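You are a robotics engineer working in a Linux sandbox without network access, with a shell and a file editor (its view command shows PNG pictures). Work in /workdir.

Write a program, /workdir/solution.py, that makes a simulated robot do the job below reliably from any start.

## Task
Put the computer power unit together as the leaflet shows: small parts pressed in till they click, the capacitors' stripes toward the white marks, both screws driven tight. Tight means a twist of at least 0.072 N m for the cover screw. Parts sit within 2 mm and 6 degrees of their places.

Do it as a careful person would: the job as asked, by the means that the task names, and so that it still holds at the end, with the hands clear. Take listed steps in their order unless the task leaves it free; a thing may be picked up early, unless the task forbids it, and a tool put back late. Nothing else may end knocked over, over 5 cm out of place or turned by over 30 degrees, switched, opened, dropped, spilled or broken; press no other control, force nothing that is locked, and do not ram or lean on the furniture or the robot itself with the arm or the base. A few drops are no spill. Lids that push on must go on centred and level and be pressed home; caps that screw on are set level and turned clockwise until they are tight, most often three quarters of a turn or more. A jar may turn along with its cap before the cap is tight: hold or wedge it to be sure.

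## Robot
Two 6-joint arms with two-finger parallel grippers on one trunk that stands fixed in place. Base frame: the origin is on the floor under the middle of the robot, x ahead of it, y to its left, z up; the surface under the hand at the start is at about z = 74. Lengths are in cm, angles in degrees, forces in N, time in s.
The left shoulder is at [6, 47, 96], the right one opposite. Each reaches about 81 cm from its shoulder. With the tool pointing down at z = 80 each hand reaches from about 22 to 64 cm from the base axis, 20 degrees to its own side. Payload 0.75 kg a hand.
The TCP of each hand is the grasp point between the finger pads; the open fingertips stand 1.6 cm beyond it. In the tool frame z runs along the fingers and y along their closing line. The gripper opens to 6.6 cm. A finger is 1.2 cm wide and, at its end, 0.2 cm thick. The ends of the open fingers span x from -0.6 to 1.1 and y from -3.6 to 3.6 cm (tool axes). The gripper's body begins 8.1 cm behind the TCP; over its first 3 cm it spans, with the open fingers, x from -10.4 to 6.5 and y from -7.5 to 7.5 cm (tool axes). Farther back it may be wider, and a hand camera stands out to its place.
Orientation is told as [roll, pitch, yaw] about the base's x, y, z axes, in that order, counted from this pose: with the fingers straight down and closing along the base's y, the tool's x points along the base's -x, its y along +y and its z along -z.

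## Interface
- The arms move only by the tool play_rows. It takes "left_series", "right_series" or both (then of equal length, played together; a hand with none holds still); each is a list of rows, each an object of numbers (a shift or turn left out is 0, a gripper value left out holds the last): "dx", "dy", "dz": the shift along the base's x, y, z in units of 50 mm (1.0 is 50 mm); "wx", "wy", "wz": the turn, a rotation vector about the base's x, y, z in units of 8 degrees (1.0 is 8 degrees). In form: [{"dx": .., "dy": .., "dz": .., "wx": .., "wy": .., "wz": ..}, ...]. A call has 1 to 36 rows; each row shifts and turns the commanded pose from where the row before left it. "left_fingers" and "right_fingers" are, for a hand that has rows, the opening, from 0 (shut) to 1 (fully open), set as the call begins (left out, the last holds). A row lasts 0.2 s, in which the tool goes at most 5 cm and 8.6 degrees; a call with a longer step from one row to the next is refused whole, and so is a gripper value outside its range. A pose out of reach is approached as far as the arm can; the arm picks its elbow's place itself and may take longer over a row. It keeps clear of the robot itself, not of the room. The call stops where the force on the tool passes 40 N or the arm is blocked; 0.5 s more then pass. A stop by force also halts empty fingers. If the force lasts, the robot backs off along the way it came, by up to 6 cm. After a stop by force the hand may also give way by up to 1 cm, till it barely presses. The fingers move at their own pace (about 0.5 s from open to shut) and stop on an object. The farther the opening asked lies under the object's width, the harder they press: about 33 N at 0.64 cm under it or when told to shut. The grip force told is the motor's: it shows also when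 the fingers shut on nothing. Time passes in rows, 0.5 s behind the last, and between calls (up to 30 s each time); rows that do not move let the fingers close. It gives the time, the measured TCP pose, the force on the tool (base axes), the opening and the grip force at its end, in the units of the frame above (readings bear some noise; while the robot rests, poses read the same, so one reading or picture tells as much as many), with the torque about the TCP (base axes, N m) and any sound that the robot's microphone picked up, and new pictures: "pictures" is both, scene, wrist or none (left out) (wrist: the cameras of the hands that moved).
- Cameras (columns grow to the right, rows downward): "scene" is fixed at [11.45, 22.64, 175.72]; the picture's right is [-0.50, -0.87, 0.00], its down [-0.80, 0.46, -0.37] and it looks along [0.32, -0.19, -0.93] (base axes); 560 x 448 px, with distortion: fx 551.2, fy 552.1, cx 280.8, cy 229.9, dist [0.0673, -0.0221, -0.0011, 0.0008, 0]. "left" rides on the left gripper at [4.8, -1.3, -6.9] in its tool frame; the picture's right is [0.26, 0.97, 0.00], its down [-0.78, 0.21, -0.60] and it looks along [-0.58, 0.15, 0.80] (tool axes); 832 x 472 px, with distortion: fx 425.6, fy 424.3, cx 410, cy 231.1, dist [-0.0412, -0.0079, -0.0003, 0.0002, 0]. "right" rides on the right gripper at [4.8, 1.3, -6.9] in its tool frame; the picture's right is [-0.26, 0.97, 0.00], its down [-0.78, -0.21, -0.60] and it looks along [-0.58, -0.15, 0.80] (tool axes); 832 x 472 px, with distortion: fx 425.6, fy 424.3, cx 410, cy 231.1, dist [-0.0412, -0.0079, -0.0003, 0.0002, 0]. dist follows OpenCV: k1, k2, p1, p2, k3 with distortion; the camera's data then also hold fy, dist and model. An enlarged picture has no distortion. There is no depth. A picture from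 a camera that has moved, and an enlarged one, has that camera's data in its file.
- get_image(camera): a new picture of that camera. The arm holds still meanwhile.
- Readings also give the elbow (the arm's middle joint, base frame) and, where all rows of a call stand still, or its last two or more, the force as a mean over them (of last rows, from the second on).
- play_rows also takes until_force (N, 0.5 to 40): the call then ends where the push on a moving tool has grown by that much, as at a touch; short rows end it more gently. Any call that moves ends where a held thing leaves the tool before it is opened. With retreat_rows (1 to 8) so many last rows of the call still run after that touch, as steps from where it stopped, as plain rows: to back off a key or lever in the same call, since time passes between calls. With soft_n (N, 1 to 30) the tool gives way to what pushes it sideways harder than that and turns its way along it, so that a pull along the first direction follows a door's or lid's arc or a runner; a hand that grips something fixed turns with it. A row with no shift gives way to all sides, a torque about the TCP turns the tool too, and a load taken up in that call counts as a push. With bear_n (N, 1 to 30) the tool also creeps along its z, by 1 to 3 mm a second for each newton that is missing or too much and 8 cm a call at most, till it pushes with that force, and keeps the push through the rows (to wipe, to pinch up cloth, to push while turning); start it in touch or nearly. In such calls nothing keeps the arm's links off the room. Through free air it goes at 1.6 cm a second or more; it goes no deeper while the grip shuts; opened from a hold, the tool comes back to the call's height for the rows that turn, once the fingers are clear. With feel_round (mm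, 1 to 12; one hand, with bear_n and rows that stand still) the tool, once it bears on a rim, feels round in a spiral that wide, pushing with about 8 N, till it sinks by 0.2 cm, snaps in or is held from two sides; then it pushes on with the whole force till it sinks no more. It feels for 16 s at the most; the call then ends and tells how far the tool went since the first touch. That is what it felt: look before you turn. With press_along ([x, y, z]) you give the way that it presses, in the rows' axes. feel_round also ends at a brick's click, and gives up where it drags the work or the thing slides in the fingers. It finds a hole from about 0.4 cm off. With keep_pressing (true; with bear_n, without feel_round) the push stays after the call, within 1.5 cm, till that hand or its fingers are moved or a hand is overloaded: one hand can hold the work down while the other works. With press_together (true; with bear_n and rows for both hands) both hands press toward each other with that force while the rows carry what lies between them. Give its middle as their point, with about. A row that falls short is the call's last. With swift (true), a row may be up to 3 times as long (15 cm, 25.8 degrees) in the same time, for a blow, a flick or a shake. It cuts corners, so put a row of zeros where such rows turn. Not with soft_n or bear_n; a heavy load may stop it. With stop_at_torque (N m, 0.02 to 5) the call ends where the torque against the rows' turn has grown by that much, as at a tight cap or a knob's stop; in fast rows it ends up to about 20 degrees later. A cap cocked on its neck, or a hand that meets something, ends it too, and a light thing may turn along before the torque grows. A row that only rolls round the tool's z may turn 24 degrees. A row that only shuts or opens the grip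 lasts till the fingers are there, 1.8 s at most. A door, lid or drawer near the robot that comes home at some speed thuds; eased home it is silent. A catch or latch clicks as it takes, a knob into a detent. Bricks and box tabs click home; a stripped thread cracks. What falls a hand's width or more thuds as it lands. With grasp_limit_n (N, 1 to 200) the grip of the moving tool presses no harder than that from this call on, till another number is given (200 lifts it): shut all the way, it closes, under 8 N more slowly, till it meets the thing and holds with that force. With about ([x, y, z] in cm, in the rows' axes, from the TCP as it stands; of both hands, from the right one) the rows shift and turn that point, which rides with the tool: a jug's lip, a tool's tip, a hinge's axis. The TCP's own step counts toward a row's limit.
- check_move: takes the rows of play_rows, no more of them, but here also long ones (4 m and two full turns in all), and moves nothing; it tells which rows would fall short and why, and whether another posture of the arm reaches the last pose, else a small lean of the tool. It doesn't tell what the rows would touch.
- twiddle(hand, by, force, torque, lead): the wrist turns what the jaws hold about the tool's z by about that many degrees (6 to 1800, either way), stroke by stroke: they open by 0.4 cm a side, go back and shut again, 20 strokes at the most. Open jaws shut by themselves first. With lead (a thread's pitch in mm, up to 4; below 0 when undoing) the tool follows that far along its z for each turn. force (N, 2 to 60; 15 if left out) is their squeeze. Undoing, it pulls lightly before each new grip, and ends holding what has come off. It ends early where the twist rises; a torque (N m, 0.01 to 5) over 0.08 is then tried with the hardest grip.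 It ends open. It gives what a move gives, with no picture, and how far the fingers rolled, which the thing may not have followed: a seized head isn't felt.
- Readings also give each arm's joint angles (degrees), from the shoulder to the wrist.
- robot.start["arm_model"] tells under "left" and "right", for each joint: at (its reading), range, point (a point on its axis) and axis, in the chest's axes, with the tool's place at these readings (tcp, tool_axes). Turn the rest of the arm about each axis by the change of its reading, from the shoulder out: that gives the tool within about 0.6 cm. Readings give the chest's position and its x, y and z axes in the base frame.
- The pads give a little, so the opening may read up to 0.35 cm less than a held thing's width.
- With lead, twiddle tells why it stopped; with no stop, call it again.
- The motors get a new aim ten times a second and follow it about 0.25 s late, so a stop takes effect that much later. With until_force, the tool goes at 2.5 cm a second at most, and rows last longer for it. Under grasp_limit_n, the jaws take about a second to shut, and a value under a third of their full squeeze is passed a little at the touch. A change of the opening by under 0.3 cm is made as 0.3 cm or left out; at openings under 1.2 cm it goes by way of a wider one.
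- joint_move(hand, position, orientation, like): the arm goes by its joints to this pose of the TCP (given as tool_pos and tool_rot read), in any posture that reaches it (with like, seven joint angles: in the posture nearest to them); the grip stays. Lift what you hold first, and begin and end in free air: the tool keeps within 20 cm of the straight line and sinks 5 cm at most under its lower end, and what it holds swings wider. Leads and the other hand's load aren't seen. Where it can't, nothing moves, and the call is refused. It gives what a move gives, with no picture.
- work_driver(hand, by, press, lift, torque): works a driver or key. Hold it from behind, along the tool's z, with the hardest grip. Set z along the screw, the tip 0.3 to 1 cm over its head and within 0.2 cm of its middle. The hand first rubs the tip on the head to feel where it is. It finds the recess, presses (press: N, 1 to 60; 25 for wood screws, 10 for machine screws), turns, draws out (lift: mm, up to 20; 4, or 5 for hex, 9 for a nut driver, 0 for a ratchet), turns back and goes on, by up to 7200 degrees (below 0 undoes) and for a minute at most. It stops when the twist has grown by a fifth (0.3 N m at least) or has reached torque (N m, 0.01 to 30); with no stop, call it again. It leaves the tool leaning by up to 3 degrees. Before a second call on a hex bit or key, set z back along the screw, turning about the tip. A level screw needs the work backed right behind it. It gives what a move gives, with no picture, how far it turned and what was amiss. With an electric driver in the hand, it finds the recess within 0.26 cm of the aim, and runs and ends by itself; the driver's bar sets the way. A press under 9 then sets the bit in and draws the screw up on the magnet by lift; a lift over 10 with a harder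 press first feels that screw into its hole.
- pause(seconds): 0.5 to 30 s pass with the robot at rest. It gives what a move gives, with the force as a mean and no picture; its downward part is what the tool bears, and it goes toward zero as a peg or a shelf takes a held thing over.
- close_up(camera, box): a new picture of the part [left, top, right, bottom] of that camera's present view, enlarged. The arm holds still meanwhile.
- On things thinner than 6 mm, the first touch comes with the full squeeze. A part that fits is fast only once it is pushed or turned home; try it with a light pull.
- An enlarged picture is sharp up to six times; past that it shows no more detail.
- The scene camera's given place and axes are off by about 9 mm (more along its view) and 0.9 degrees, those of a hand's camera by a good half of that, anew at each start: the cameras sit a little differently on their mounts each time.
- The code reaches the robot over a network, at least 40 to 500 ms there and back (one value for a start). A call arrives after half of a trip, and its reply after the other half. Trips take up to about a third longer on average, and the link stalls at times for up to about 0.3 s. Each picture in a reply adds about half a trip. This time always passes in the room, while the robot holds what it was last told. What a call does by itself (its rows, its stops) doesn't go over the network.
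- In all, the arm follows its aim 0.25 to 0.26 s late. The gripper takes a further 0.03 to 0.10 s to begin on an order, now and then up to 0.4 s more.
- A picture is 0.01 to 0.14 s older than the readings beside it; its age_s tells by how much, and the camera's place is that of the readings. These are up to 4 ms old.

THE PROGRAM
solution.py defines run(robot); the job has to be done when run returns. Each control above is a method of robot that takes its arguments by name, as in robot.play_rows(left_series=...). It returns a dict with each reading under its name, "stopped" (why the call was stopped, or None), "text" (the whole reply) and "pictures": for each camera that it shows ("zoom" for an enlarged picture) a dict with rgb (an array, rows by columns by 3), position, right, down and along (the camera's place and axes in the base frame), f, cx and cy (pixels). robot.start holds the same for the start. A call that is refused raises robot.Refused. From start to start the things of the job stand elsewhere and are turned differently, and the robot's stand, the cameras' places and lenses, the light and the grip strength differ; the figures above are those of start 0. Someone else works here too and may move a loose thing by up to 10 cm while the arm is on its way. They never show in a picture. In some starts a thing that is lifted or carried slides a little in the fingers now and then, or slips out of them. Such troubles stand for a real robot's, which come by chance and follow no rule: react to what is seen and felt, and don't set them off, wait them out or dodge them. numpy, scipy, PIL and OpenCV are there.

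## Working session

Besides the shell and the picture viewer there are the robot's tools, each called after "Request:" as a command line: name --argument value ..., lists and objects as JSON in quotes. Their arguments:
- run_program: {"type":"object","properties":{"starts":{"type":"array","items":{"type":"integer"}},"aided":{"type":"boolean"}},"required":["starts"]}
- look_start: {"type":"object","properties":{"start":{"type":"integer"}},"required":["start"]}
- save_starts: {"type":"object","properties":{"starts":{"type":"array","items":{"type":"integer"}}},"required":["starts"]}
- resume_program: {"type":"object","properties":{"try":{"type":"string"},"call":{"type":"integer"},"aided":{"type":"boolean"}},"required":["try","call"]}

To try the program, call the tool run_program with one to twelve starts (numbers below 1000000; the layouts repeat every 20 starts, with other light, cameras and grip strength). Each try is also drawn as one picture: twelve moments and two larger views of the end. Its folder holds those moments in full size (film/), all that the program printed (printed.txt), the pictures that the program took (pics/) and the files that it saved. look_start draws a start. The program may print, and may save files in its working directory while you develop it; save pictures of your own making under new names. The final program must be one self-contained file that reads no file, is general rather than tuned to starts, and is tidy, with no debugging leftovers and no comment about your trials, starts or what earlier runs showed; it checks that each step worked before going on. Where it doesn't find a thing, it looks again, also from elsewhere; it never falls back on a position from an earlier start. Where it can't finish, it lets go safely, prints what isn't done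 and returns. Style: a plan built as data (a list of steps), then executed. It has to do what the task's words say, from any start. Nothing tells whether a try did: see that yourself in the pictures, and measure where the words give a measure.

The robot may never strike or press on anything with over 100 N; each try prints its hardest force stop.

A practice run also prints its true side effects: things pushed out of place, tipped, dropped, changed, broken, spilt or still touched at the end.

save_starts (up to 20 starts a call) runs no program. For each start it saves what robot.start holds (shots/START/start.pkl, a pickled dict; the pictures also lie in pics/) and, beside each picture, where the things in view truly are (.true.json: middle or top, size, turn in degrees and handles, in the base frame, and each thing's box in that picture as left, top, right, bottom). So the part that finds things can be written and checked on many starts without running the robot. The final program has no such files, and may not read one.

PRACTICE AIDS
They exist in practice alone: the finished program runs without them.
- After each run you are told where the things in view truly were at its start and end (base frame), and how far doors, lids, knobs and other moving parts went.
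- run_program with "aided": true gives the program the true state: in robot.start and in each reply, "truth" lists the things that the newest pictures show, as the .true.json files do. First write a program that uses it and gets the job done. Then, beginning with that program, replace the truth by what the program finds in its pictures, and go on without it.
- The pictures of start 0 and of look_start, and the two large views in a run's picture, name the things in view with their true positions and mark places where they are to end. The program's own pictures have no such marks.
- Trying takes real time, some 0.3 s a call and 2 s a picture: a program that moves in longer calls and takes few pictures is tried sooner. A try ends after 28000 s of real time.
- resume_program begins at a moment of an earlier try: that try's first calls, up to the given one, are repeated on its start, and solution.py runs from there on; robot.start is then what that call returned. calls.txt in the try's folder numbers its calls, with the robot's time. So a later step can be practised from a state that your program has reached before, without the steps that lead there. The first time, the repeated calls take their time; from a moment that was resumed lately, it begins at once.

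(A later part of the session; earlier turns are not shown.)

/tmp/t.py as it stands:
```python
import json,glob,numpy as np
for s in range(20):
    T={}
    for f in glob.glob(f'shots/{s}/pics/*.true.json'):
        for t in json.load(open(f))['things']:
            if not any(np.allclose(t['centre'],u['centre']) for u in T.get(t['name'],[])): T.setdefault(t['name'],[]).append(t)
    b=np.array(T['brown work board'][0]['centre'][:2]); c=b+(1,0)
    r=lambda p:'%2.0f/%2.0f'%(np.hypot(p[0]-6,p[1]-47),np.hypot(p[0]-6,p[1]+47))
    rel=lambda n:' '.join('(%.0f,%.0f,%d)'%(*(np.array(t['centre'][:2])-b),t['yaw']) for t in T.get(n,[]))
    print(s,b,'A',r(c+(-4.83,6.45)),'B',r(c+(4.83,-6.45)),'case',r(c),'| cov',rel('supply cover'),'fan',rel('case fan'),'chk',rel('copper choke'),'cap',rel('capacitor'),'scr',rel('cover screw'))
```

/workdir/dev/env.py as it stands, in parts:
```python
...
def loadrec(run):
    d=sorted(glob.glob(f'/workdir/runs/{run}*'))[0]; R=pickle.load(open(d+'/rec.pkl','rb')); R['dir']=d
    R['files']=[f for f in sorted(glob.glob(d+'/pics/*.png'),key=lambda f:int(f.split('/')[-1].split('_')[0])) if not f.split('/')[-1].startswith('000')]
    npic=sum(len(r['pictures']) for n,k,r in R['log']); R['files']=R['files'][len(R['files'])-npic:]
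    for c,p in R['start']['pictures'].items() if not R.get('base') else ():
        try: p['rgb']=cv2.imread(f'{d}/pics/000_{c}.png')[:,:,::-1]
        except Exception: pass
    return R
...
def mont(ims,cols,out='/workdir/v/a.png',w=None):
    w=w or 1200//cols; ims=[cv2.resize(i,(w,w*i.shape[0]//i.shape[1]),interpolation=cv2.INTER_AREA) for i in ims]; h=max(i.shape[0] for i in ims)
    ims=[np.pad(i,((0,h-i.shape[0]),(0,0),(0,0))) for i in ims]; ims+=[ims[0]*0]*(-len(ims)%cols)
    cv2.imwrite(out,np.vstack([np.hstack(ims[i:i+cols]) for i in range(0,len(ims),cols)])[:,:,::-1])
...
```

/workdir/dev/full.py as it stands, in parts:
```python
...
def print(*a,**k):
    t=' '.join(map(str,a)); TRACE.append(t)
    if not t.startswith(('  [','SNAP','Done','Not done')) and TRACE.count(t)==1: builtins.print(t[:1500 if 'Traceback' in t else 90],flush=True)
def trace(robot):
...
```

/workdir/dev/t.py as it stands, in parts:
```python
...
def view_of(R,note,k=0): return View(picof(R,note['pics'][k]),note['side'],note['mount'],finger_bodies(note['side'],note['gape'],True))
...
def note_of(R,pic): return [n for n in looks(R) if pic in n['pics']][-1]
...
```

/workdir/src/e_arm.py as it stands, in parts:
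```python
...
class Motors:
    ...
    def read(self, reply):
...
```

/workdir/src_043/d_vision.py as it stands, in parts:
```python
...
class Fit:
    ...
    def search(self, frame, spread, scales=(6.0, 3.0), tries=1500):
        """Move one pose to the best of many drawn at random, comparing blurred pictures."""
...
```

View /workdir/v/a.png

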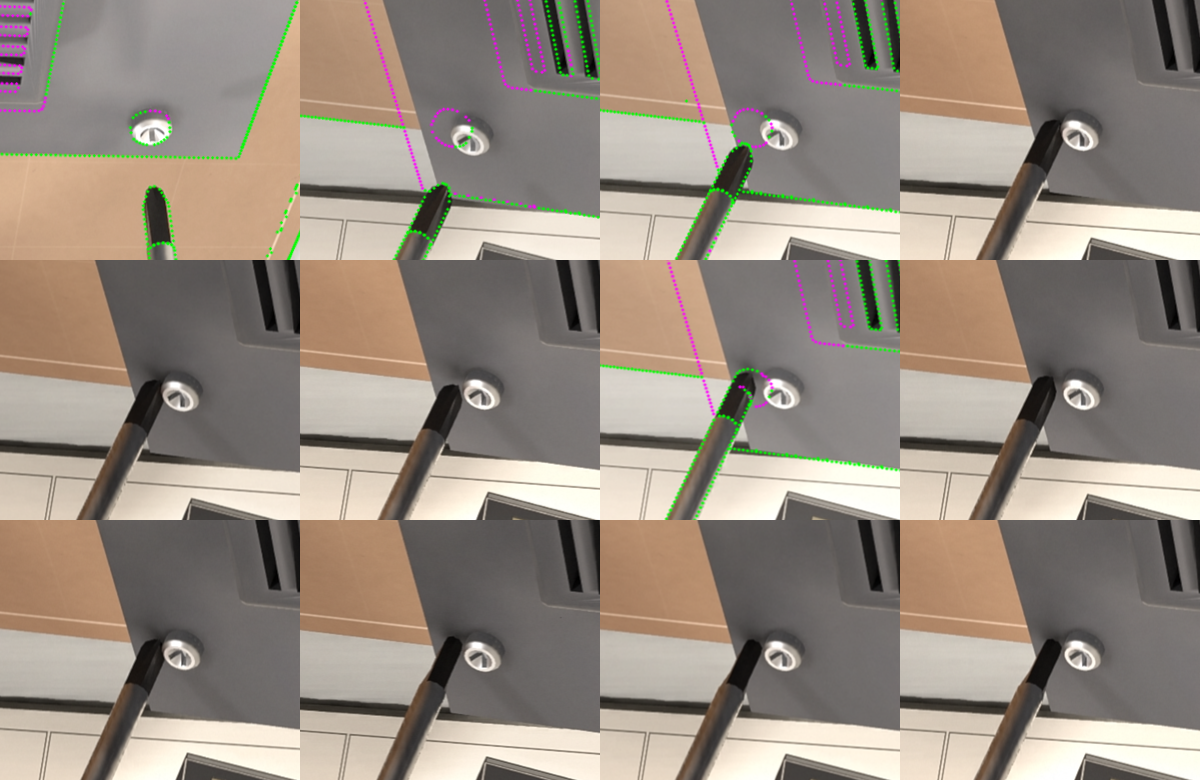

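```bash
cd /workdir && for x in "043_start34 155" "043_start39 119" "043_start40 36" "039_start26 187"; do set -- $x; echo == $1; sed -n "$(($2-4)),$(($2+9))p" runs/$1/trace.txt | grep -v "trim " | cut -c1-160; done; sed -n 1,400p src/d_vision.py
```

```text
== 043_start34
  [293 t544] look lz reg 0.72/645 choke 0.61/148 (-1.88 16.24 0.70|33 112 105) pic 93
  [299 t556] PLAY left False: stopped in row 11 (left hand): the held thing left the tool; the commanded pose is now the measured one
Setback: the choke does not come up.
  [300 t557] FORGET choke
  [302 t564] travel left (-1.38 16.11 17.79|-161 53 -41) q [  59   -5  127  -32   43 -140] cpu 0.1
  [303 t564] look lw reg 0.80/1127 pic 94
  [304 t564] spotted choke (-0.78 17.39 0.76|35 112 104)
  [307 t587] PLAN choke left lean 8>8 w2.7 final False to (1.42 34.80 0.76|94 -12 -11) cpu 19
  [308 t591] travel left (0.19 18.85 5.49|157 81 -10) q [ 37  17 122   9  39 -98] cpu 0.1
  [310 t591] look lwz reg 0.77/1078 choke 0.82/321 (-1.80 17.46 0.69|35 111 103) pic 97
== 043_start39
  [274 t479] look lz reg 0.72/168 choke 0.77/177 (-12.31 9.46 3.41|38 108 101) ray [-0.56 -0.79 -0.24] pic 73
  [274 t479] picked choke opening 2.55
  [275 t483] PLAY left False: stopped in row 9 (left hand): the held thing left the tool; the commanded pose is now the measured one
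Setback: the left hand was stopped on its way.
  [276 t484] FORGET choke
  [278 t489] travel left (-15.10 13.00 18.60|-170 -30 -35) q [ 68  11 103 -25  69 -81] cpu 0.1
  [279 t489] look lw reg 0.75/790 pic 74
  [280 t489] spotted choke (-3.26 10.56 0.75|77 -63 -59)
  [283 t509] PLAN choke left lean 15>15 w3.3 final False to (-10.56 31.85 0.75|1 -130 -123) cpu 16
  [285 t522] travel left (-4.88 10.84 5.77|131 -106 18) q [ 44  30  99  15  41 137] cpu 0.2
  [287 t522] look lwz reg 0.82/1346 choke 0.67/278 (-4.23 10.63 0.72|77 -62 -58) pic 77
== 043_start40
  [79 t134] look rz reg 0.89/454 screw 2 0.81/41 (-6.39 -9.14 0.20|72 34 42) pic 39
  [84 t144] PLAY right False: stopped in row 4 (right hand): the held thing left the tool; the commanded pose is now the measured one
Setback: the screw 2 does not come up.
  [85 t145] FORGET screw 2
  [87 t149] travel right (-2.82 -10.19 17.45|-124 -105 -26) q [ 45  26  82  18  54 136] cpu 0.1
  [88 t149] look rw reg 0.83/517 pic 40
  [91 t149] spotted screw 2 (-5.66 -9.84 0.23|61 61 74)
  [92 t149] look rz reg 0.89/425 screw 2 0.78/47 (-6.64 -9.90 0.20|60 60 74) pic 44
SNAP s1 call 92
Done: have the screws within reach.
  [95 t164] travel left (4.95 19.25 22.72|32 -154 26) q [18 29 69 25 92 41] cpu 0.2
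== 039_start26
  [372 t669] look rz reg 0.70/244 capacitor 1 0.76/152 (13.12 -1.58 3.63|41 -82 43) pic 108
  [372 t669] picked capacitor 1 opening 2.04
  [374 t678] PLAY right False: stops so far: 5, the hardest at 59 N | stopped in row 6 (right hand): the held thing left the tool; the commanded pose is now the
Setback: the right hand was stopped on its way.
  [375 t679] FORGET capacitor 1
  [378 t683] travel right (10.38 -4.25 19.38|-134 -106 -42) q [ 46  35  65  -2  55 146] cpu 0.1
  [379 t683] look rw reg 0.73/1060 pic 109
  [380 t683] spotted capacitor 1 (14.58 -0.54 1.10|43 -83 43)
  [382 t693] travel right (8.54 -4.53 9.87|-58 159 6) q [48 48 55 -4 68  5] cpu 0.1
  [384 t693] look rwz reg 0.75/1473 capacitor 1 0.82/202 (13.58 -0.51 0.80|44 -81 41) pic 112
  [384 t693] examined capacitor 1 (14.66 -0.47 1.10|44 -82 42)
  [386 t693] FETCH capacitor 1 right (13.16 -2.60 2.21|-153 -79 -20) w2.2 span 2.2
# ---------------------------------------------------------------- seeing
# Things are found by drawing their meshes as a camera should see them and moving
# them until the drawn edges lie on the edges in the picture.

# A mesh that rides on the pose named frame; a blind one only hides what is behind it.
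Body = namedtuple('Body', 'mesh frame offset blind', defaults=(np.eye(4), False))
# A belief that frame lies at mean, relative to parent; spread is the covariance in the parent's axes.
Belief = namedtuple('Belief', 'frame parent mean spread')

OPPONENT = np.array([[0.3, 0.3, 0.3], [1.0, 0.0, -1.0], [0.58, -1.16, 0.58]], np.float32)
PAINT_RGB = np.array([paint[:3] for paint in PAINTS.values()], np.float32)
PAINT_SURE = np.array([paint[3] for paint in PAINTS.values()])


def tones(rgb):
    """Brightness and two hues on a log scale, where casts and shadows are mere offsets."""
    return np.log(np.asarray(rgb, np.float32) + 14.0) @ OPPONENT.T


def look_up(image, pixels):
    flat = np.asarray(pixels, np.float32).reshape(-1, 2)
    padded = np.zeros((-(-len(flat) // 4096) * 4096 or 4096, 2), np.float32)
    padded[:len(flat)] = flat
    values = cv2.remap(image, padded.reshape(-1, 4096, 2), None, cv2.INTER_LINEAR, borderMode=cv2.BORDER_REPLICATE)
    return values.reshape(len(padded), -1)[:len(flat)].reshape(pixels.shape[:-1] + image.shape[2:])


def spread_of(*deviations):
    return np.diag(np.square(np.asarray(deviations, float)))


def both(rotation):
    return np.kron(np.eye(2), rotation[:3, :3])


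def lever(arm):
    """Takes a step about one point to the same step about a point arm away."""
    result = np.eye(6)
    result[:3, 3:] = np.radians(np.cross(np.eye(3), arm).T)
    return result


class View:
    """A picture without distortion, from a camera that rides at mount on the pose named frame."""

    def __init__(self, picture, frame, mount, bodies=()):
        self.frame, self.mount, self.bodies = frame, mount, list(bodies)
        self.f, self.centre = float(picture['f']), np.array([picture['cx'], picture['cy']], float)
        self.rgb = np.ascontiguousarray(picture['rgb'])
        self.height, self.width = self.rgb.shape[:2]
        self.zoom = math.sqrt(self.f / 425)
        if 'dist' in picture:
            lens = np.array([[self.f, 0, self.centre[0]], [0, picture['fy'], self.centre[1]], [0, 0, 1]])
            ideal = np.array([[self.f, 0, self.centre[0]], [0, self.f, self.centre[1]], [0, 0, 1]])
            maps = cv2.initUndistortRectifyMap(lens, np.asarray(picture['dist'], float), None, ideal,
                                               (self.width, self.height), cv2.CV_32FC1)
            self.rgb = cv2.remap(self.rgb, *maps, cv2.INTER_CUBIC, borderMode=cv2.BORDER_REPLICATE)
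        self.tones = tones(cv2.GaussianBlur(self.rgb.astype(np.float32), (0, 0), 0.7))

    def camera(self, poses):
        return poses[self.frame] @ self.mount

    def pixels(self, local):
        return self.f * local[..., :2] / np.maximum(local[..., 2:], 0.05) + self.centre

    def project(self, poses, points):
        return self.pixels(carry(inverse(self.camera(poses)), points))

    def on_level(self, poses, pixels, height):
        """Where the rays through these pixels meet a level plane."""
        camera = self.camera(poses)
        pixels = np.asarray(pixels, float)
        rays = np.concatenate([(pixels - self.centre) / self.f, np.ones(pixels.shape[:-1] + (1,))], -1) @ camera[:3, :3].T
        return camera[:3, 3] + rays * ((height - camera[2, 3]) / np.minimum(rays[..., 2:], -1e-3))

    def holds(self, pixels, margin=0):
        return ((pixels >= margin) & (pixels <= (self.width - 1 - margin, self.height - 1 - margin))).all(-1)


def ranges(starts, counts):
    """The runs start, start + 1, ... joined, and the run that each number belongs to."""
    run = np.repeat(np.arange(len(counts)), counts)
    return np.arange(len(run)) + np.repeat(starts - np.cumsum(counts) + counts, counts), run


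def rasterize(view, triangles):
    """Index (-1 for none) and depth of the nearest triangle at each pixel."""
    width, height = view.width, view.height
    seen = view.pixels(triangles)
    ahead = triangles[..., 2].min(1) > 0.05
    low, high = seen.min(1), seen.max(1)
    top = np.where(ahead, np.clip(np.ceil(low[:, 1]), 0, height), 0).astype(int)
    bottom = np.where(ahead, np.clip(np.floor(high[:, 1]) + 1, 0, height), height).astype(int)
    borders = np.cross(np.roll(triangles, -1, 1), np.roll(triangles, -2, 1))
    volume = np.einsum('ij,ij->i', triangles[:, 0], borders[:, 0])
    shown = (volume < -1e-9) & (triangles[..., 2].max(1) > 0.05) & ~(ahead & ((high[:, 0] < 0) | (low[:, 0] > width)))
    borders /= np.where(shown, volume, 1.0)[:, None, None]
    rows, face = ranges(top, np.where(shown, bottom - top, 0))
    slope = borders[face, :, 0] / view.f
    level = (borders[face, :, 1] * ((rows - view.centre[1]) / view.f)[:, None] + borders[face, :, 2]
             - slope * view.centre[0])
    slope = np.where(np.abs(slope) < 1e-12, 1e-12, slope)
    crossing = -level / slope
    left = np.clip(np.ceil(np.where(slope > 0, crossing, -1e9).max(1) - 1e-6), 0, width).astype(int)
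    right = np.clip(np.floor(np.where(slope < 0, crossing, 1e9).min(1) + 1e-6) + 1, 0, width).astype(int)
    columns, span = ranges(left, np.maximum(right - left, 0))
    nearness = slope.sum(1)[span] * columns + level.sum(1)[span]
    keys = np.zeros(width * height, np.int64)
    np.maximum.at(keys, (rows * width)[span] + columns, ((nearness * 1e9).astype(np.int64) << 20) + face[span] + 1)
    keys = keys.reshape(height, width)
    return (keys & 0xFFFFF) - 1, 1e9 / np.maximum(keys >> 20, 1e5)


class Drawing:
    """What a view should show, with points sampled along the edges that are in plain sight."""

    def __init__(self, view, bodies, poses, spacing=5.0):
        bodies = bodies + view.bodies
        self.view, self.bodies = view, bodies
        to_camera = inverse(view.camera(poses))
        places = [poses[body.frame] @ body.offset for body in bodies]
        points = [carry(to_camera @ place, body.mesh.points) for body, place in zip(bodies, places)]
        triangles = [p[body.mesh.faces] for body, p in zip(bodies, points)]
        face, self.depth = rasterize(view, np.vstack(triangles))
        upward = np.concatenate([body.mesh.normals @ place[2, :3] for body, place in zip(bodies, places)] + [[1.0]])
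        paint = np.concatenate([body.mesh.paint for body in bodies] + [[list(PAINTS).index('table')]])
        owner = np.repeat(np.r_[np.arange(len(bodies)), -1], [len(t) for t in triangles] + [1])
        self.face_rgb = PAINT_RGB[paint] * (0.62 + 0.38 * np.clip(upward, -0.3, 1.0))[:, None]
        self.face, self.owner, self.paint = face, owner[face], paint[face]
        blind = np.array([body.blind for body in bodies] + [False])
        self.hidden = cv2.dilate(blind[self.owner].astype(np.uint8), np.ones((7, 7), np.uint8)) > 0

        found = [self.sample(k, points[k], triangles[k], spacing) for k, body in enumerate(bodies) if not body.blind]
        body, edge, part, local, direction = (np.concatenate(column) for column in zip(*found))
        at = view.pixels(local)
        along = view.pixels(local + 0.01 * direction) - at
        normal = along[:, ::-1] * (1, -1) / np.maximum(np.linalg.norm(along, axis=1, keepdims=True), 1e-9)
        beside = np.rint(at[:, None] + normal[:, None] * np.array([-2.6, -1.1, 1.1, 2.6])[:, None]).astype(int)
        column, row = beside[..., 0], beside[..., 1]
        faces = face[row, column]
        shade = tones(self.face_rgb)[faces]
        contrast = (shade[:, 2] + shade[:, 3] - shade[:, 0] - shade[:, 1]) / 2
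        strength = np.linalg.norm(contrast, axis=1)
        paints = paint[faces]
        depths = self.depth[row[:, 1:3], column[:, 1:3]]
        stepped = np.abs(depths[:, 0] - depths[:, 1]) > 0.4
        keep = ((depths.max(1) > local[:, 2] * (1 - 2.5 / view.f) - 0.04)
                & (owner[faces[:, 1:3]] == body[:, None]).any(1) & ~self.hidden[row, column].any(1)
                & (paints[:, 0] == paints[:, 1]) & (paints[:, 2] == paints[:, 3])
                & ((strength > 0.08) | stepped))
        unlike = paints[:, 1] != paints[:, 2]
        sure = PAINT_SURE[paints[:, 1:3]].all(1)
        self.trust = np.where(unlike, np.where(sure, 1.0, 0.7), 0.35)[keep]
        self.signed = (sure & (strength > np.where(unlike, 0.15, 0.25)))[keep]
        self.contrast = (np.where(strength[:, None] > 0.08, contrast, X) / np.maximum(strength, 0.08)[:, None])[keep]
        self.contrast /= np.linalg.norm(self.contrast, axis=1, keepdims=True)
        self.body, self.edge, self.part, self.normal = body[keep], edge[keep], part[keep], normal[keep]
        self.frames = np.array([b.frame for b in bodies])[self.body]
        self.anchored = local[keep]
        for frame in set(self.frames):
            mine = self.frames == frame
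            self.anchored[mine] = carry(inverse(to_camera @ poses[frame]), self.anchored[mine])
        self.targets = self.scores = self.fit = None

    def sample(self, index, points, triangles, spacing):
        mesh, view = self.bodies[index].mesh, self.view
        facing = np.einsum('ij,ij->i', np.cross(triangles[:, 1], triangles[:, 2]), triangles[:, 0]) < 0
        sides = facing[mesh.sides]
        edges = np.flatnonzero(np.where(mesh.sharp, sides.any(1), sides[:, 0] != sides[:, 1]))
        a, b = points[mesh.edges[edges, 0]], points[mesh.edges[edges, 1]]
        length = np.linalg.norm(view.pixels(a) - view.pixels(b), axis=1) / spacing
        counts = np.minimum(np.floor(length + (edges * 0.618) % 1), 600).astype(int)
        step, run = ranges(np.zeros(len(edges), int), counts)
        part = (step + 0.5) / counts[run]
        local = a[run] + part[:, None] * (b - a)[run]
        keep = (local[:, 2] > 1.0) & view.holds(view.pixels(local), 5)
        direction = (b - a) / np.maximum(np.linalg.norm(b - a, axis=1, keepdims=True), 1e-9)
        return np.full(keep.sum(), index), edges[run][keep], part[keep], local[keep], direction[run][keep]

    def image(self):
        return self.face_rgb[self.face]

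    def locate(self, poses):
        """The edge points in the world, in the camera's axes and in the picture."""
        world = np.empty_like(self.anchored)
        for frame in set(self.frames):
            mine = self.frames == frame
            world[mine] = carry(poses[frame], self.anchored[mine])
        local = carry(inverse(self.view.camera(poses)), world)
        return world, local, self.view.pixels(local)

    def share(self, frame):
        """For each point: 1 if it rides on the frame, -1 if the camera does, 0 if both or neither."""
        return (self.frames == frame).astype(float) - (self.view.frame == frame)

    def drift(self, poses, local):
        """How each point moves in the picture for a shift in the world."""
        axes = self.view.camera(poses)[:3, :3].T
        return (axes[:2] - (local[:, :2] / local[:, 2:])[:, :, None] * axes[2]) * (self.view.f / local[:, 2])[:, None, None]

    def match(self, poses, reach):
        """Note the likeliest edges in the picture within reach pixels across each point."""
        at = self.locate(poses)[2]
        steps = np.arange(-int(reach) - 2, int(reach) + 3)
        line = at[:, None] + self.normal[:, None] * steps[:, None]
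        along = 1.6 * self.normal[:, None, ::-1] * (1, -1)
        profile = look_up(self.view.tones, np.stack([line - along, line, line + along])).mean(0)
        change = profile[:, 2:] - profile[:, :-2]
        size = np.linalg.norm(change, axis=2)
        agreed = np.einsum('ijk,ik->ij', change, self.contrast)
        response = np.where(self.signed[:, None], agreed - 0.3 * np.sqrt(np.maximum(size**2 - agreed**2, 0)), size)
        before, here, after = response[:, :-2], response[:, 1:-1], response[:, 2:]
        peaks = np.where((here >= before) & (here > after), here - np.where(self.signed, 0.015, 0.03)[:, None], 0)
        best = np.argsort(-peaks, axis=1)[:, :4]
        before, here, after, peaks = (np.take_along_axis(v, best, 1) for v in (before, here, after, peaks))
        offset = steps[2:-2][best] + np.clip((after - before) / np.maximum(2 * (2 * here - before - after), 1e-6), -0.5, 0.5)
        self.targets = np.einsum('ij,ij->i', at, self.normal)[:, None] + offset
        peaks = np.maximum(peaks, 0) * self.view.holds(at, 2)[:, None]
        self.scores = peaks / (peaks + 0.08)

    def pull(self, poses, names, blur):
        """Normal equations of this view for the free poses, with matches weighed at blur pixels."""
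        world, local, at = self.locate(poses)
        misses = self.targets - np.einsum('ij,ij->i', at, self.normal)[:, None]
        width = np.hypot(blur * self.view.zoom, 0.015 * self.view.f / local[:, 2])
        shares = self.scores**2 * np.exp(-0.5 * (misses / width[:, None])**2)
        total = shares.sum(1)
        self.fit = total / (total + 0.06)
        self.miss = (shares * misses).sum(1) / np.maximum(total, 1e-12)
        weight = self.trust * self.fit
        crowd = np.bincount(self.body, weight, len(self.bodies))[self.body]
        self.weight = 0.25 * weight / (1.0 + crowd / 60.0) / width**2
        across = np.einsum('ij,ijk->ik', self.normal, self.drift(poses, local))
        rows = np.hstack([self.share(name)[:, None] * np.c_[across, np.radians(np.cross(world - poses[name][:3, 3], across))]
                          for name in names])
        return rows.T @ (rows * self.weight[:, None]), rows.T @ (self.weight * self.miss)


def belief_pull(belief, poses, names):
    """The miss of a belief and its change with each free pose, in the parent's axes."""
    parent, child = poses[belief.parent], poses[belief.frame]
    axes = both(parent).T
    rows = np.zeros((6, 6 * len(names)))
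    for k, name in enumerate(names):
        if name == belief.frame:
            rows[:, 6 * k:6 * k + 6] = axes
        elif name == belief.parent:
            rows[:, 6 * k:6 * k + 6] = -axes @ lever(child[:3, 3] - parent[:3, 3])
    return axes @ gap(child, parent @ belief.mean), rows


class Fit:
    """Poses that best explain some views, given beliefs about the free ones."""

    def __init__(self, views, bodies, poses, beliefs):
        self.views, self.bodies, self.poses, self.beliefs = views, bodies, dict(poses), beliefs
        self.names = list(dict.fromkeys(belief.frame for belief in beliefs))
        self.drawings, self.spread = [], None

    def draw(self):
        self.drawings = [Drawing(view, self.bodies, self.poses) for view in self.views]
        return self

    def equations(self, blur=None):
        matrix, vector = np.zeros((6 * len(self.names),) * 2), np.zeros(6 * len(self.names))
        for belief in self.beliefs:
            miss, rows = belief_pull(belief, self.poses, self.names)
            weighed = rows.T @ np.linalg.inv(belief.spread)
            matrix, vector = matrix + weighed @ rows, vector + weighed @ miss
        for drawing in self.drawings if blur else ():
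            more = drawing.pull(self.poses, self.names, blur)
            matrix, vector = matrix + more[0], vector + more[1]
        return matrix, vector

    def move(self, step):
        for name, part in zip(self.names, step.reshape(-1, 6)):
            self.poses[name] = nudged(self.poses[name], part)

    def carry_along(self, frame, moved):
        """Put a frame at a new pose, together with the frames that rest on it."""
        change = moved @ inverse(self.poses[frame])
        for name in self.riders(frame):
            self.poses[name] = change @ self.poses[name]

    def riders(self, frame):
        return [frame] + [name for b in self.beliefs if b.parent == frame for name in self.riders(b.frame)]

    def settle(self, reach, finest=0.8):
        for drawing in self.drawings:
            drawing.match(self.poses, reach * drawing.view.zoom)
        for blur in np.geomspace(max(reach / 2.5, finest), max(finest, reach / 10), 8):
            matrix, vector = self.equations(blur)
            self.move(np.linalg.solve(matrix, vector))
        self.spread = np.linalg.inv(matrix)
        return self

    def refine(self, *reaches):
        for reach in reaches:
            self.draw().settle(reach)
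        return self

    def search(self, frame, spread, scales=(6.0, 3.0), tries=1500):
        """Move one pose to the best of many drawn at random, comparing blurred pictures."""
        random = np.random.default_rng(0)
        for scale in scales:
            probes = [self.probe(drawing, frame, scale) for drawing in self.draw().drawings]
            probes = [probe for probe in probes if len(probe[1])]
            if not probes:
                break
            weights = np.linalg.inv(spread)
            steps = random.multivariate_normal(np.zeros(6), spread, tries)
            steps[0] = 0
            for shrink in (0.3, 0.15, 0.07, 0.0):
                score = sum(self.likeness(steps, *probe) for probe in probes) / len(probes)
                score -= 0.002 * np.einsum('ij,jk,ik->i', steps, weights, steps)
                best = steps[np.argsort(-score)[:20]]
                steps = np.vstack([best, np.repeat(best, tries // 40, 0)])
                steps[20:] += shrink * random.multivariate_normal(np.zeros(6), spread, len(steps) - 20)
            self.carry_along(frame, nudged(self.poses[frame], best[0]))
            spread = spread * 0.16
        return self

    def probe(self, drawing, frame, scale):
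        def slopes(image):
            soft = cv2.GaussianBlur(cv2.resize(image, None, fx=0.5, fy=0.5, interpolation=cv2.INTER_AREA), (0, 0), scale / 2)
            slope = np.dstack([cv2.Sobel(soft, cv2.CV_32F, 1, 0), cv2.Sobel(soft, cv2.CV_32F, 0, 1)]) * scale / 8
            return slope / (np.linalg.norm(slope, axis=2, keepdims=True) + 0.06)

        world, local, at = drawing.locate(self.poses)
        share = sum(drawing.share(name) for name in self.riders(frame))
        drift = drawing.drift(self.poses, local) * share[:, None, None]
        motion = np.concatenate([drift, np.radians(np.cross((world - self.poses[frame][:3, 3])[:, None], drift))], 2)
        moving = np.flatnonzero((share != 0) & drawing.view.holds(at, 2))
        moving = moving[::max(1, len(moving) // 400)]
        expected = slopes(tones(drawing.image()))[tuple((at[moving, ::-1] / 2).astype(int).T)]
        seen = np.pad(slopes(drawing.view.tones), ((1, 1), (1, 1), (0, 0)))
        return seen, at[moving], motion[moving], expected * drawing.trust[moving, None]

    @staticmethod
    def likeness(steps, seen, at, motion, expected):
        moved = (at.ravel() + steps @ motion.reshape(-1, 6).T).reshape(len(steps), -1, 2) / 2 + 1.25
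        column = np.clip(moved[..., 0], 0, seen.shape[1] - 1).astype(int)
        row = np.clip(moved[..., 1], 0, seen.shape[0] - 1).astype(int)
        return np.einsum('ijk,jk->i', seen[row, column], expected) / max(np.square(expected).sum(), 1e-6)

    def support(self, *frames):
        """Which share of the edges of some frames' bodies (or of all) was found, and how many there are."""
        found = count = 0.0
        for drawing in self.drawings:
            mine = np.isin(drawing.frames, frames, invert=not frames)
            found += (drawing.trust * drawing.fit)[mine].sum()
            count += drawing.trust[mine].sum()
        return found / max(count, 1.0), count

    def belief(self, frame, parent='world'):
        """What is now known of a frame, relative to a parent."""
        mean = inverse(self.poses[parent]) @ self.poses[frame]
        rows = belief_pull(Belief(frame, parent, mean, None), self.poses, self.names)[1]
        return Belief(frame, parent, mean, rows @ self.spread @ rows.T)
```

```bash
cd /workdir && cat > dev/st.py <<'E'
import re,sys,glob
part=sys.argv[1]
for f in sorted(sum((glob.glob('/workdir/runs/%s*/trace.txt'%p) for p in sys.argv[2:]),[])):
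    L=open(f).read().split('\n'); cur=None; out=[]
    for i,l in enumerate(L):
        m=re.search(r'PLAN (.+?) (left|right) lean (\S+) \S+ final (\w+)',l)
        if m:
            cur=[m.group(2)[0]+m.group(3)] if m.group(1).startswith(part) and m.group(4)=='True' else None
            if cur: out.append(cur)
        if cur is None: continue
        if ' touch ' in l:
            n=L[i+1]; m=re.search(r'reg (\S+) .* (\d\.\d\d)/\d+ \((\S+) (\S+) (\S+)\|(\S+) (\S+) \S+\) ray \[(.*?)\]',n)
            if m: cur.append('[%s %s %s|%s %s rz%s%s]'%(*m.groups()[2:7],m.group(8).split()[-1],' reg'+m.group(1) if part=='cover' else ''))
        if 'sits_right' in l: cur.append(l.split('sits_right')[1]+' sup'+re.search(r'(\d\.\d\d)/\d+ \(',L[i-1]).group(1)); cur=None
        if 'Done' in l: cur=None
    for c in out: print(f.split('/')[-2][-2:],*c)
E
python3 dev/st.py screw 043 044; python3 dev/st.py cover 043 044
```

```text
32 r45>33 [-4.85 6.35 7.91|1 1 rz-0.55]  True (4.81 -6.39 7.06|-0 0 -30) sup0.72
32 r45>33 [4.86 -6.50 8.38|1 -0 rz-0.98] [4.88 -6.63 8.40|1 -0 rz-0.98] [4.85 -6.35 8.36|0 1 rz-0.98] [4.70 -6.74 8.44|0 -1 rz-0.98] [4.70 -6.43 7.97|1 0 rz-0.98]  True (-4.79 6.40 6.97|-0 0 -60) sup0.75
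33 r30>46 [4.88 -6.22 8.34|1 -0 rz-0.43] [4.92 -5.75 8.57|2 -1 rz-0.44] [5.00 -6.28 8.57|0 -0 rz-0.44] [4.89 -6.56 8.58|1 -1 rz-0.45] [5.07 -6.18 8.59|1 -0 rz-0.44] [5.35 -6.05 8.57|1 -0 rz-0.44] [4.79 -6.33 7.71|0 0 rz-0.45]  True (4.90 -6.51 7.10|-1 1 -135) sup0.81
33 r60>20 [-4.53 6.95 8.35|2 -1 rz-0.99] [-4.76 6.40 7.68|1 1 rz-0.99]  True (-4.79 6.38 7.04|-0 0 -150) sup0.83
34 r45>30 [4.77 -6.49 7.74|0 3 rz-0.99]  True (4.84 -6.52 6.92|0 -0 135) sup0.75
34 l30>46 [-4.81 6.47 8.59|0 -0 rz-0.37] [-4.50 6.42 7.74|-1 1 rz-0.37]  True (-4.79 6.40 6.96|0 0 -105) sup0.69
36 r45>32 [4.85 -6.25 7.93|-2 -3 rz-0.99]  True (4.82 -6.46 6.98|0 -0 150) sup0.86
36 r45>34 [-4.86 6.71 8.25|-1 -0 rz-0.99] [-4.74 6.57 7.86|-0 1 rz-0.99]  True (-4.76 6.52 7.05|0 0 135) sup0.49
37 r37>40 [4.72 -6.46 7.78|1 -0 rz-0.52]  True (4.78 -6.51 7.07|-0 -0 150) sup0.79
37 r30>45 [-4.88 6.52 8.36|1 0 rz-0.39] [-4.81 6.90 8.58|1 0 rz-0.38] [-5.05 6.52 8.37|1 -0 rz-0.37] [-4.93 6.58 8.57|-0 -0 rz-0.35] [-5.11 6.73 8.57|-1 -2 rz-0.33] [-4.83 6.47 7.73|-1 -1 rz-0.35]  True (-4.88 6.30 7.14|0 -1 120) sup0.81
39 l38>40 [-4.77 6.33 7.88|-2 1 rz-0.45]  True (4.79 -6.36 7.07|-0 -0 -45) sup0.68
39 r45>34 [4.93 -6.55 8.48|1 -1 rz-0.98] [4.81 -6.41 7.96|1 -1 rz-0.98]  True (-4.79 6.40 6.97|-0 0 -120) sup0.76
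40 r45>40 [-5.10 6.59 8.55|-0 -1 rz-0.48] [-4.75 6.38 7.95|0 1 rz-0.49]  True (4.76 -6.38 7.06|-0 -0 -30) sup0.64
40 r37>38 [4.76 -6.41 7.65|2 -0 rz-0.98]  True (-4.82 6.46 6.96|-0 -0 -60) sup0.72
41 l45>32 [-4.81 6.43 7.71|0 1 rz-0.99]  True (4.72 -6.46 6.98|-0 -0 45) sup0.86
41 l23>53 [4.89 -6.87 8.57|-1 1 rz-0.9] [4.82 -7.05 8.62|-1 1 rz-0.9] [5.02 -6.56 8.60|-2 1 rz-0.89] [4.57 -6.88 8.60|-1 0 rz-0.9] [4.77 -6.47 7.92|-2 1 rz-0.9]  True (-4.76 6.39 7.01|0 0 -60) sup0.83
42 l45>37 [5.34 -6.58 8.75|-1 -0 rz-0.97] [5.01 -6.53 8.75|0 0 rz-0.98] [5.38 -6.78 8.74|-1 -0 rz-0.97] [4.80 -6.44 7.87|-0 0 rz-0.98]  True (4.81 -6.43 6.99|-0 0 45) sup0.88
42 r15>64 [-4.72 6.42 7.65|-3 -2 rz-0.06]  True (-4.91 6.39 7.01|-0 -1 90) sup0.76
43 r38>41 [4.85 -6.39 7.94|0 1 rz-0.45]  True (-4.81 6.54 7.05|-0 0 30) sup0.78
43 r37>38 [-4.80 6.47 7.67|-1 -0 rz-0.99]
43 l22>54 [-4.79 6.61 8.62|-2 -1 rz-0.89] [-4.85 6.38 7.87|-2 2 rz-0.91]  True (4.84 -6.34 7.02|-0 -0 -45) sup0.80
44 l23>54 [-4.87 6.39 7.91|-1 -2 rz-0.89] [-4.73 6.34 8.46|-5 -0 rz-0.9] [-4.72 6.48 8.46|-1 -0 rz-0.91] [-4.73 6.06 8.66|-2 2 rz-0.91] [-4.86 6.29 7.95|-2 1 rz-0.91]  True (-4.85 6.39 6.97|-0 -0 150) sup0.78
44 r30>48 [5.15 -6.43 8.54|4 0 rz-0.95] [5.06 -6.51 8.50|2 1 rz-0.95] [4.80 -6.37 7.76|0 1 rz-0.94]  True (4.89 -6.32 7.01|-0 -0 -165) sup0.71
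46 l45>36 [4.90 -6.54 7.94|-1 1 rz-0.98] [4.84 -6.41 7.90|-0 -1 rz-0.99]  False (-4.74 6.19 6.98|0 1 -135) sup0.37
46 r0>1
47 r30>46 [5.11 -6.14 8.56|1 3 rz-0.37] [5.06 -6.17 8.57|1 2 rz-0.4] [4.96 -6.12 8.55|2 1 rz-0.42] [5.04 -6.36 8.57|1 0 rz-0.43] [5.02 -6.14 8.56|3 1 rz-0.43] [4.78 -6.38 7.73|-1 1 rz-0.42]  True (4.86 -6.54 7.03|0 1 -135) sup0.74
47 r52>24 [-4.82 6.69 8.37|1 -2 rz-0.99] [-4.75 6.43 7.72|1 -1 rz-0.99]  True (-4.80 6.39 6.99|-0 0 -180) sup0.75
48 l30>46 [5.40 -6.55 9.04|-2 2 rz-0.93] [5.25 -6.40 8.96|-2 1 rz-0.94] [5.24 -6.24 8.96|-1 2 rz-0.94] [5.08 -6.07 8.15|-1 1 rz-0.94]  True (4.82 -6.42 7.02|-0 0 75) sup0.91
49 r30>46 [4.75 -6.25 8.38|-0 0 rz-0.36] [4.79 -5.95 8.61|1 -0 rz-0.37] [5.03 -6.32 8.61|2 -0 rz-0.36] [5.12 -6.56 8.58|3 1 rz-0.35] [4.84 -6.43 7.82|2 2 rz-0.36]  True (4.86 -6.53 7.05|0 1 -165) sup0.75
49 r45>32 [-4.76 6.52 8.06|1 2 rz-0.99] [-4.71 6.62 8.35|0 0 rz-0.99] [-4.76 6.62 8.34|2 0 rz-0.99] [-4.75 6.49 8.05|0 1 rz-0.99]
49 r45>31 [-4.73 6.55 8.45|-0 0 rz-0.99] [-4.65 6.54 8.01|-0 -1 rz-0.99] [-4.59 6.66 7.65|-1 1 rz-0.99]  True (-4.79 6.40 6.93|0 0 120) sup0.83
51 l30>47 [4.77 -6.44 7.71|0 0 rz-0.96]  True (4.79 -6.44 6.93|-0 -0 -30) sup0.87
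51 r38>41 [-4.92 6.37 7.93|0 1 rz-0.44]  True (-4.86 6.41 7.07|-0 -0 135) sup0.67
52 r30>48 [4.80 -6.38 7.86|-1 3 rz-0.34]  True (4.76 -6.54 7.03|0 1 -180) sup0.74
52 r45>33 [-4.85 6.34 7.92|1 1 rz-0.99] [-4.83 6.39 7.89|0 0 rz-0.99]  True (-4.76 6.41 6.94|1 -0 165) sup0.80
54 r37>38 [5.30 -6.02 8.57|2 -0 rz-0.47] [4.91 -6.22 8.35|0 -1 rz-0.46] [4.52 -5.99 8.57|1 -1 rz-0.47] [5.14 -6.33 8.57|2 0 rz-0.45] [4.68 -6.64 8.57|1 0 rz-0.45] [4.77 -6.37 7.73|-0 2 rz-0.45]  True (4.86 -6.56 7.05|0 1 -135) sup0.80
54 l30>43 [-4.75 6.40 7.72|1 -0 rz-0.96]  True (-4.77 6.40 6.97|-0 0 -120) sup0.86
55 l45>33 [-4.69 6.47 7.88|-1 1 rz-0.57]  True (4.72 -6.50 6.90|-0 -0 120) sup0.88
55 r45>33 [4.92 -6.30 7.95|0 -0 rz-0.53]  True (-4.81 6.54 7.01|-0 0 -45) sup0.81
32 r30>30 [0.05 0.08 0.83|-1 1 rz-1. reg0.89/89]  True (-0.01 0.09 0.81|1 -1 180) sup0.84
33 r7>8 [0.01 0.19 0.82|0 0 rz-0.98 reg0.81/238]  True (-0.00 0.17 0.84|0 0 -0) sup0.83
34 r15>15 [0.00 0.13 0.80|0 -0 rz-0.99 reg0.88/123]  True (-0.08 0.14 0.84|0 0 0) sup0.80
36 r15>15 [0.01 0.09 0.84|0 0 rz-0.99 reg0.87/120]  True (-0.00 0.11 0.85|0 0 -0) sup0.82
37 r23>23 [-0.09 0.04 0.86|0 0 rz-1. reg0.88/106]  True (-0.11 0.02 0.83|0 0 -0) sup0.84
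39 r15>15 [0.10 0.01 0.98|0 -1 rz-0.99 reg0.88/133]  True (0.07 0.15 0.85|0 1 -180) sup0.85
40 r30>30 [-0.03 -0.11 1.39|-0 1 rz-1. reg0.89/65] [0.00 0.15 0.79|0 1 rz-1. reg0.87/73]  True (-0.01 0.17 0.78|0 -1 180) sup0.82
41 r22>22 [0.04 0.09 0.79|-0 1 rz-0.99 reg0.88/111]  True (0.01 0.11 0.80|-1 1 -180) sup0.80
42 r8>7 [-0.00 0.15 0.84|0 0 rz-0.98 reg0.87/138]  True (-0.00 0.14 0.85|0 0 -0) sup0.82
43 r15>15 [0.02 0.09 0.82|-0 0 rz-0.99 reg0.87/135]  True (0.01 0.07 0.83|0 -1 180) sup0.80
44 r30>30 [0.07 0.14 0.76|1 -0 rz-1. reg0.89/91]  True (0.06 0.16 0.75|1 -1 0) sup0.85
46 r7>7 [-0.03 0.10 0.83|-1 0 rz-0.98 reg0.78/265]  True (-0.04 0.15 0.85|-1 0 -180) sup0.83
47 r8>7 [0.06 0.17 0.85|0 0 rz-0.97 reg0.88/278]  True (0.05 0.18 0.86|0 0 -0) sup0.77
48 r30>30 [-0.10 0.23 1.57|1 -0 rz-0.83 reg0.00/0] [0.13 0.12 1.55|1 -1 rz-0.83 reg0.01/2] [0.09 0.02 1.75|0 -1 rz-0.84 reg0.46/40] [-0.12 -0.53 0.81|-1 1 rz-0.86 reg0.73/263] [-0.06 -0.10 1.06|-3 0 rz-0.85 reg0.79/151]  True (0.13 -0.03 0.91|1 -1 -1) sup0.40
49 r23>22 [0.17 0.92 1.15|-2 -1 rz-1. reg0.89/129] [0.07 0.19 0.82|0 -0 rz-1. reg0.89/76]  True (0.02 0.16 0.83|0 -0 -0) sup0.85
51 r30>30 [-0.06 0.14 1.35|0 0 rz-1. reg0.46/163] [-0.09 0.01 0.80|0 0 rz-1. reg0.89/84]  True (-0.10 0.06 0.80|0 0 -0) sup0.84
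52 r30>30 [0.04 0.02 0.84|0 -0 rz-1. reg0.89/97]  True (-0.01 0.09 0.84|0 0 -0) sup0.83
54 r15>15 [0.07 0.56 1.07|-2 -0 rz-0.92 reg0.83/235] [-0.00 -0.14 0.73|0 0 rz-0.9 reg0.85/361]  True (0.03 -0.13 0.79|0 0 0) sup0.65
55 r22>23 [0.02 0.06 0.84|-0 0 rz-0.99 reg0.90/106]  True (0.02 0.11 0.83|-1 1 -180) sup0.85
```

```bash
cd /workdir && export OMP_NUM_THREADS=1 OPENBLAS_NUM_THREADS=1 && sed -n 1,200p src/e_arm.py && grep -n "^98[3-9]\|^99[0]" runs/044_start46/calls.txt | cut -c1-200; cat > /tmp/a.py <<'E'
exec(open('/workdir/dev/t.py').read())
R=loadrec('044_start46')
for i in range(972,988):
    n,k,r=R['log'][i]
    if 'left_tool_pos' in r: print(i+1,n,len(k.get('left_series',[])),k.get('left_fingers'),np.round(r['left_tool_pos'],2),np.round(r['left_tool_rot'],1),r['left_gripper_width'],r['left_force'],r.get('stopped'))
ims=[]
for p,k in ((238,0),(240,0),(242,0),(242,1)):
    n=note_of(R,p); ims.append(cv2.resize(view_of(R,n,k).rgb,(600,340),interpolation=cv2.INTER_AREA))
mont(ims,2)
E
rm -f v/a.png; python3 /tmp/a.py
```

```text
# ---------------------------------------------------------------- arms

SIDES = {'left': 1, 'right': -1}
FULL_OPENING = 6.6
ROW_SHIFT, ROW_TURN = 5.0, 8.0
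FRICTION_BAND = np.array([0.2, 0.58, 0.24, 0.06, 0.05, 0.15])
ROCKING = np.array([0, 0, 0, 0, 0, 1.2])
GRAVITY_SAG = np.array([0.0, -1.4, -0.2, 0.0, 0.0, 0.0])
STIFFNESS = np.array([0.75, 4.6, 4.0, 0.52, 0.85, 0.18])
WANDER = np.array([0.05, 0.05, 0.05, 0.2, 0.2, 0.2])


class Trouble(Exception):
    """A step went wrong; the text tells how."""


def camera_pose(picture):
    axes = np.c_[picture['right'], picture['down'], picture['along']]
    return pose(picture['position'], Rotation.from_matrix(axes).as_matrix())


def as_row(step):
    return dict(zip(('dx', 'dy', 'dz', 'wx', 'wy', 'wz'), (step / np.repeat([ROW_SHIFT, ROW_TURN], 3)).tolist()))


def rows_between(start, end):
    step = gap(start, end)
    count = int(max(norm(step[:3]) / ROW_SHIFT, norm(step[3:]) / ROW_TURN) / 0.95) + 1
    return [as_row(step / count)] * count


class Motors:
    """Drives an arm by its joint readings.

    A joint moves only once its command is ahead of it by its friction band. That
    lead is tracked, and is added to each move in the way that the joint has to go.
    """

    def __init__(self, robot, side):
        self.robot, self.side = robot, side
        self.kinematics = Kinematics((6.0, 47.0 * SIDES[side], 96.0), -SIDES[side])
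        self.lead, self.push, self.clicked = np.zeros(6), np.zeros(6), False
        self.read(robot.start)

    def read(self, reply):
        side = self.side
        rotation = Rotation.from_euler('xyz', reply[side + '_tool_rot'], degrees=True).as_matrix() @ DOWN
        self.reply = reply
        self.locate(pose(reply[side + '_tool_pos'], rotation))
        self.opening = reply[side + '_gripper_width']
        self.force = np.array(reply.get(side + '_mean force', reply[side + '_force']))
        self.clicked |= 'snap' in reply['text'] or 'click' in reply['text']

    def locate(self, reading):
        self.reading, self.joints = reading, self.kinematics.backward(reading)

    def crept(self, note, news):
        """Note where the arm is after it has stood still: its joints creep towards the command meanwhile."""
        command = self.joints + self.lead
        note(news)
        self.lead = command - self.joints

    def leverage(self, joints):
        """How much each joint is loaded, against a hand that is 50 cm out."""
        return np.array([1, norm((self.kinematics.forward(joints)[:3, 3] - self.kinematics.shoulder)[:2]) / 50, 1, 1, 1, 1])

    def rows(self, commands):
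        tools = [self.kinematics.forward(q + GRAVITY_SAG * self.leverage(q)) for q in [self.joints + self.lead, *commands]]
        return [row for start, end in zip(tools, tools[1:]) for row in rows_between(start, end)]

    def play(self, commands, fine=False, **options):
        """Lead the command through these joint angles; tells whether every row was played.

        The robot ignores steps under about a millimetre, so fine moves rock the hand a little as they go.
        """
        if not np.isfinite(commands).all():
            raise Trouble(f'the {self.side} hand cannot reach that far')
        if fine:
            commands = [q + ROCKING * (-1)**k for k, q in enumerate(commands + commands[-1:])] + commands[-1:]
        rows = self.rows(commands)
        for first in range(0, len(rows), 36):
            self.read(self.robot.play_rows(**{self.side + '_series': rows[first:first + 36]}, **options))
            if self.reply['stopped'] or 'out of reach' in self.reply['text']:
                self.lead, self.push = np.zeros(6), np.zeros(6)
                return False
        self.lead = commands[-1] - self.joints
        return True

    def follow(self, path, touching=False, pushes=None, **options):
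        """Move along these joint angles, with a further lead for each if it is to push; tells whether every row was played."""
        band = FRICTION_BAND * self.leverage(path[-1])
        lead, way, commands = self.lead - self.push, np.zeros(6), []
        last = turned = self.joints
        for joints in path:
            now = np.where(np.abs(joints - last) > 0.03, np.sign(joints - last), 0)
            turned = np.where(now * way < 0, last, turned)
            way, last = np.where(now, now, way), np.where(now, joints, last)
            lead = np.where(now, now * np.maximum(band, now * lead), lead)
            commands.append(joints + lead)
        pushes = np.zeros((len(commands), 6)) if pushes is None else pushes
        commands, self.push = list(commands + pushes), pushes[-1]
        if not self.play(commands + commands[-1:], **options):
            return False
        if not touching:
            self.lead = np.where((self.joints - turned) * way > 0.1, way * band, self.lead)
        return True

    def ease(self):
        """Have the next move begin without the lead that has built up against something."""
        self.push = self.lead

    def set_opening(self, width, wait=3):
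        fingers = {self.side + '_fingers': float(np.clip(width / FULL_OPENING, 0, 1))}
        self.play([self.joints + self.lead] * wait, **fingers)

    def gape(self):
        """The true gap between the fingers; the reading is less while they squeeze."""
        return self.opening + 0.15 * (self.reply[self.side + '_finger_force'] > 15)

    def may_reach(self, joints):
        """Whether the robot finds this posture clear of its own body."""
        tools = [self.kinematics.forward(q) for q in np.linspace(self.joints, joints, 8)]
        rows = [as_row(gap(start, end)) for start, end in zip(tools, tools[1:])]
        return "robot's body" not in self.robot.check_move(**{self.side + '_series': rows})['text']


class Arm(Motors):
    """An arm in the world's axes. A Kalman filter learns, from each look, where the hand truly is.

    Its state holds four errors of six numbers each: of the robot's stand, of the
    joint readings, of the hand on the wrist, and a small rest that wanders as the arm moves.
    """

    def __init__(self, robot, side):
        self.errors, self.stand = np.zeros(24), np.eye(4)
        self.doubt = spread_of(1.5, 1.5, 1, 0.4, 0.4, 2, *[2.0] * 6, *[0.12] * 3, *[0.7] * 3, *WANDER)
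        self.reading, self.failed_poses = None, []
        super().__init__(robot, side)
        self.mount = self.told_mount = inverse(self.reading) @ camera_pose(robot.start['pictures'][side])

    def locate(self, reading):
        before = self.reading
        super().locate(reading)
        if before is not None:
            kept = math.exp(-norm(gap(before, self.reading) / np.repeat([8.0, 25.0], 3)))
            fade = np.r_[np.ones(18), np.full(6, kept)]
            self.errors *= fade
            self.doubt *= np.outer(fade, fade)
            self.doubt[18:, 18:] += (1 - kept**2) * spread_of(*WANDER)

    def ends(self):
        stand, _, hand, wander = self.errors.reshape(4, 6)
        return nudged(np.eye(4), stand) @ self.stand, nudged(np.eye(4), hand + wander)

    def tool(self, joints=None):
        stand, hand = self.ends()
        return stand @ self.kinematics.forward((self.joints if joints is None else joints) + self.errors[6:12]) @ hand

    def joints_for(self, tools):
        stand, hand = self.ends()
        return self.kinematics.backward(inverse(stand) @ tools @ inverse(hand)) - self.errors[6:12]

    def jacobian(self, joints=None):
        joints = self.joints if joints is None else joints
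        return both(self.ends()[0]) @ self.kinematics.jacobian(joints + self.errors[6:12])

    def spine(self):
        """Points along the hand and the forearm."""
        tool, points, _ = self.kinematics.chain(self.joints + self.errors[6:12])
        return carry(self.ends()[0], np.linspace([tool[:3, 3], points[3]], points[[3, 2]], 4).reshape(-1, 3))

    def sensitivity(self):
        tool = self.tool()
        return np.hstack([lever(tool[:3, 3]), self.jacobian(), both(tool), both(tool)])

    def belief(self):
        rows = self.sensitivity()
        return Belief(self.side, 'world', self.tool(), rows @ self.doubt @ rows.T)

    def learn(self, belief):
        """Take over what a fit made of this arm's own belief."""
        rows, before = self.sensitivity(), self.belief().spread
        gain = self.doubt @ rows.T @ np.linalg.inv(before)
        for _ in range(3):
            self.errors += gain @ gap(self.tool(), belief.mean)
        self.doubt -= gain @ (before - belief.spread) @ gain.T
983:983 1830.6 s play_rows
984:984 1830.9 s close_up
985:985 1832.5 s play_rows
986:986 1834.4 s play_rows
987:987 1837.4 s play_rows
988:988 1837.7 s get_image
989:989 1838.2 s close_up
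990:990 1839.6 s check_move
973 play_rows 4 None [42.52 -4.68 86.1 ] [  3.4  35.9 142.8] 0.78 [-6.1, 9.3, 1.0] None
974 play_rows 4 None [42.66 -4.96 86.3 ] [  3.1  36.9 141.7] 0.78 [-2.0, 3.5, 2.3] None
975 play_rows 4 None [42.64 -4.9  86.26] [  3.7  36.7 142.9] 0.78 [-3.3, 4.0, 2.5] None
976 play_rows 4 None [42.68 -4.8  85.9 ] [  3.1  36.4 142.4] 0.78 [-6.6, 11.3, 1.5] None
977 play_rows 4 None [42.67 -4.93 85.9 ] [  3.3  36.6 142.4] 0.78 [-5.1, 6.7, 2.7] None
978 play_rows 4 None [42.58 -4.75 85.31] [  3.2  35.8 142.6] 0.78 [-6.9, 7.5, 2.2] None
979 play_rows 4 None [42.7  -4.9  85.41] [  3.   36.4 142.3] 0.78 [-0.3, -0.4, 3.1] None
980 play_rows 4 None [42.65 -4.79 85.13] [  2.9  36.2 142.2] 0.78 [-1.4, 2.6, 4.3] None
981 play_rows 4 None [42.6  -4.85 85.17] [  3.1  36.3 142.2] 0.78 [-2.4, -0.3, 3.5] None
982 play_rows 4 None [42.63 -4.82 85.16] [  3.   36.4 142.2] 0.78 [-3.4, 4.4, 5.6] None
983 play_rows 4 None [42.63 -4.82 85.15] [  2.9  36.4 142.1] 0.78 [-3.5, 2.1, 7.7] None
985 play_rows 2 None [42.7  -4.78 85.16] [  2.5  36.3 141.9] 0.78 [-7.4, 9.3, 2.2] None
986 play_rows 4 0.3701634253599975 [42.73 -4.87 85.21] [  2.7  36.7 141.8] 2.49 [2.3, -0.8, 3.1] None
987 play_rows 11 None [42.63 -4.74 88.16] [  2.7  36.6 141.5] 2.49 [1.8, -3.2, -6.4] None
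```

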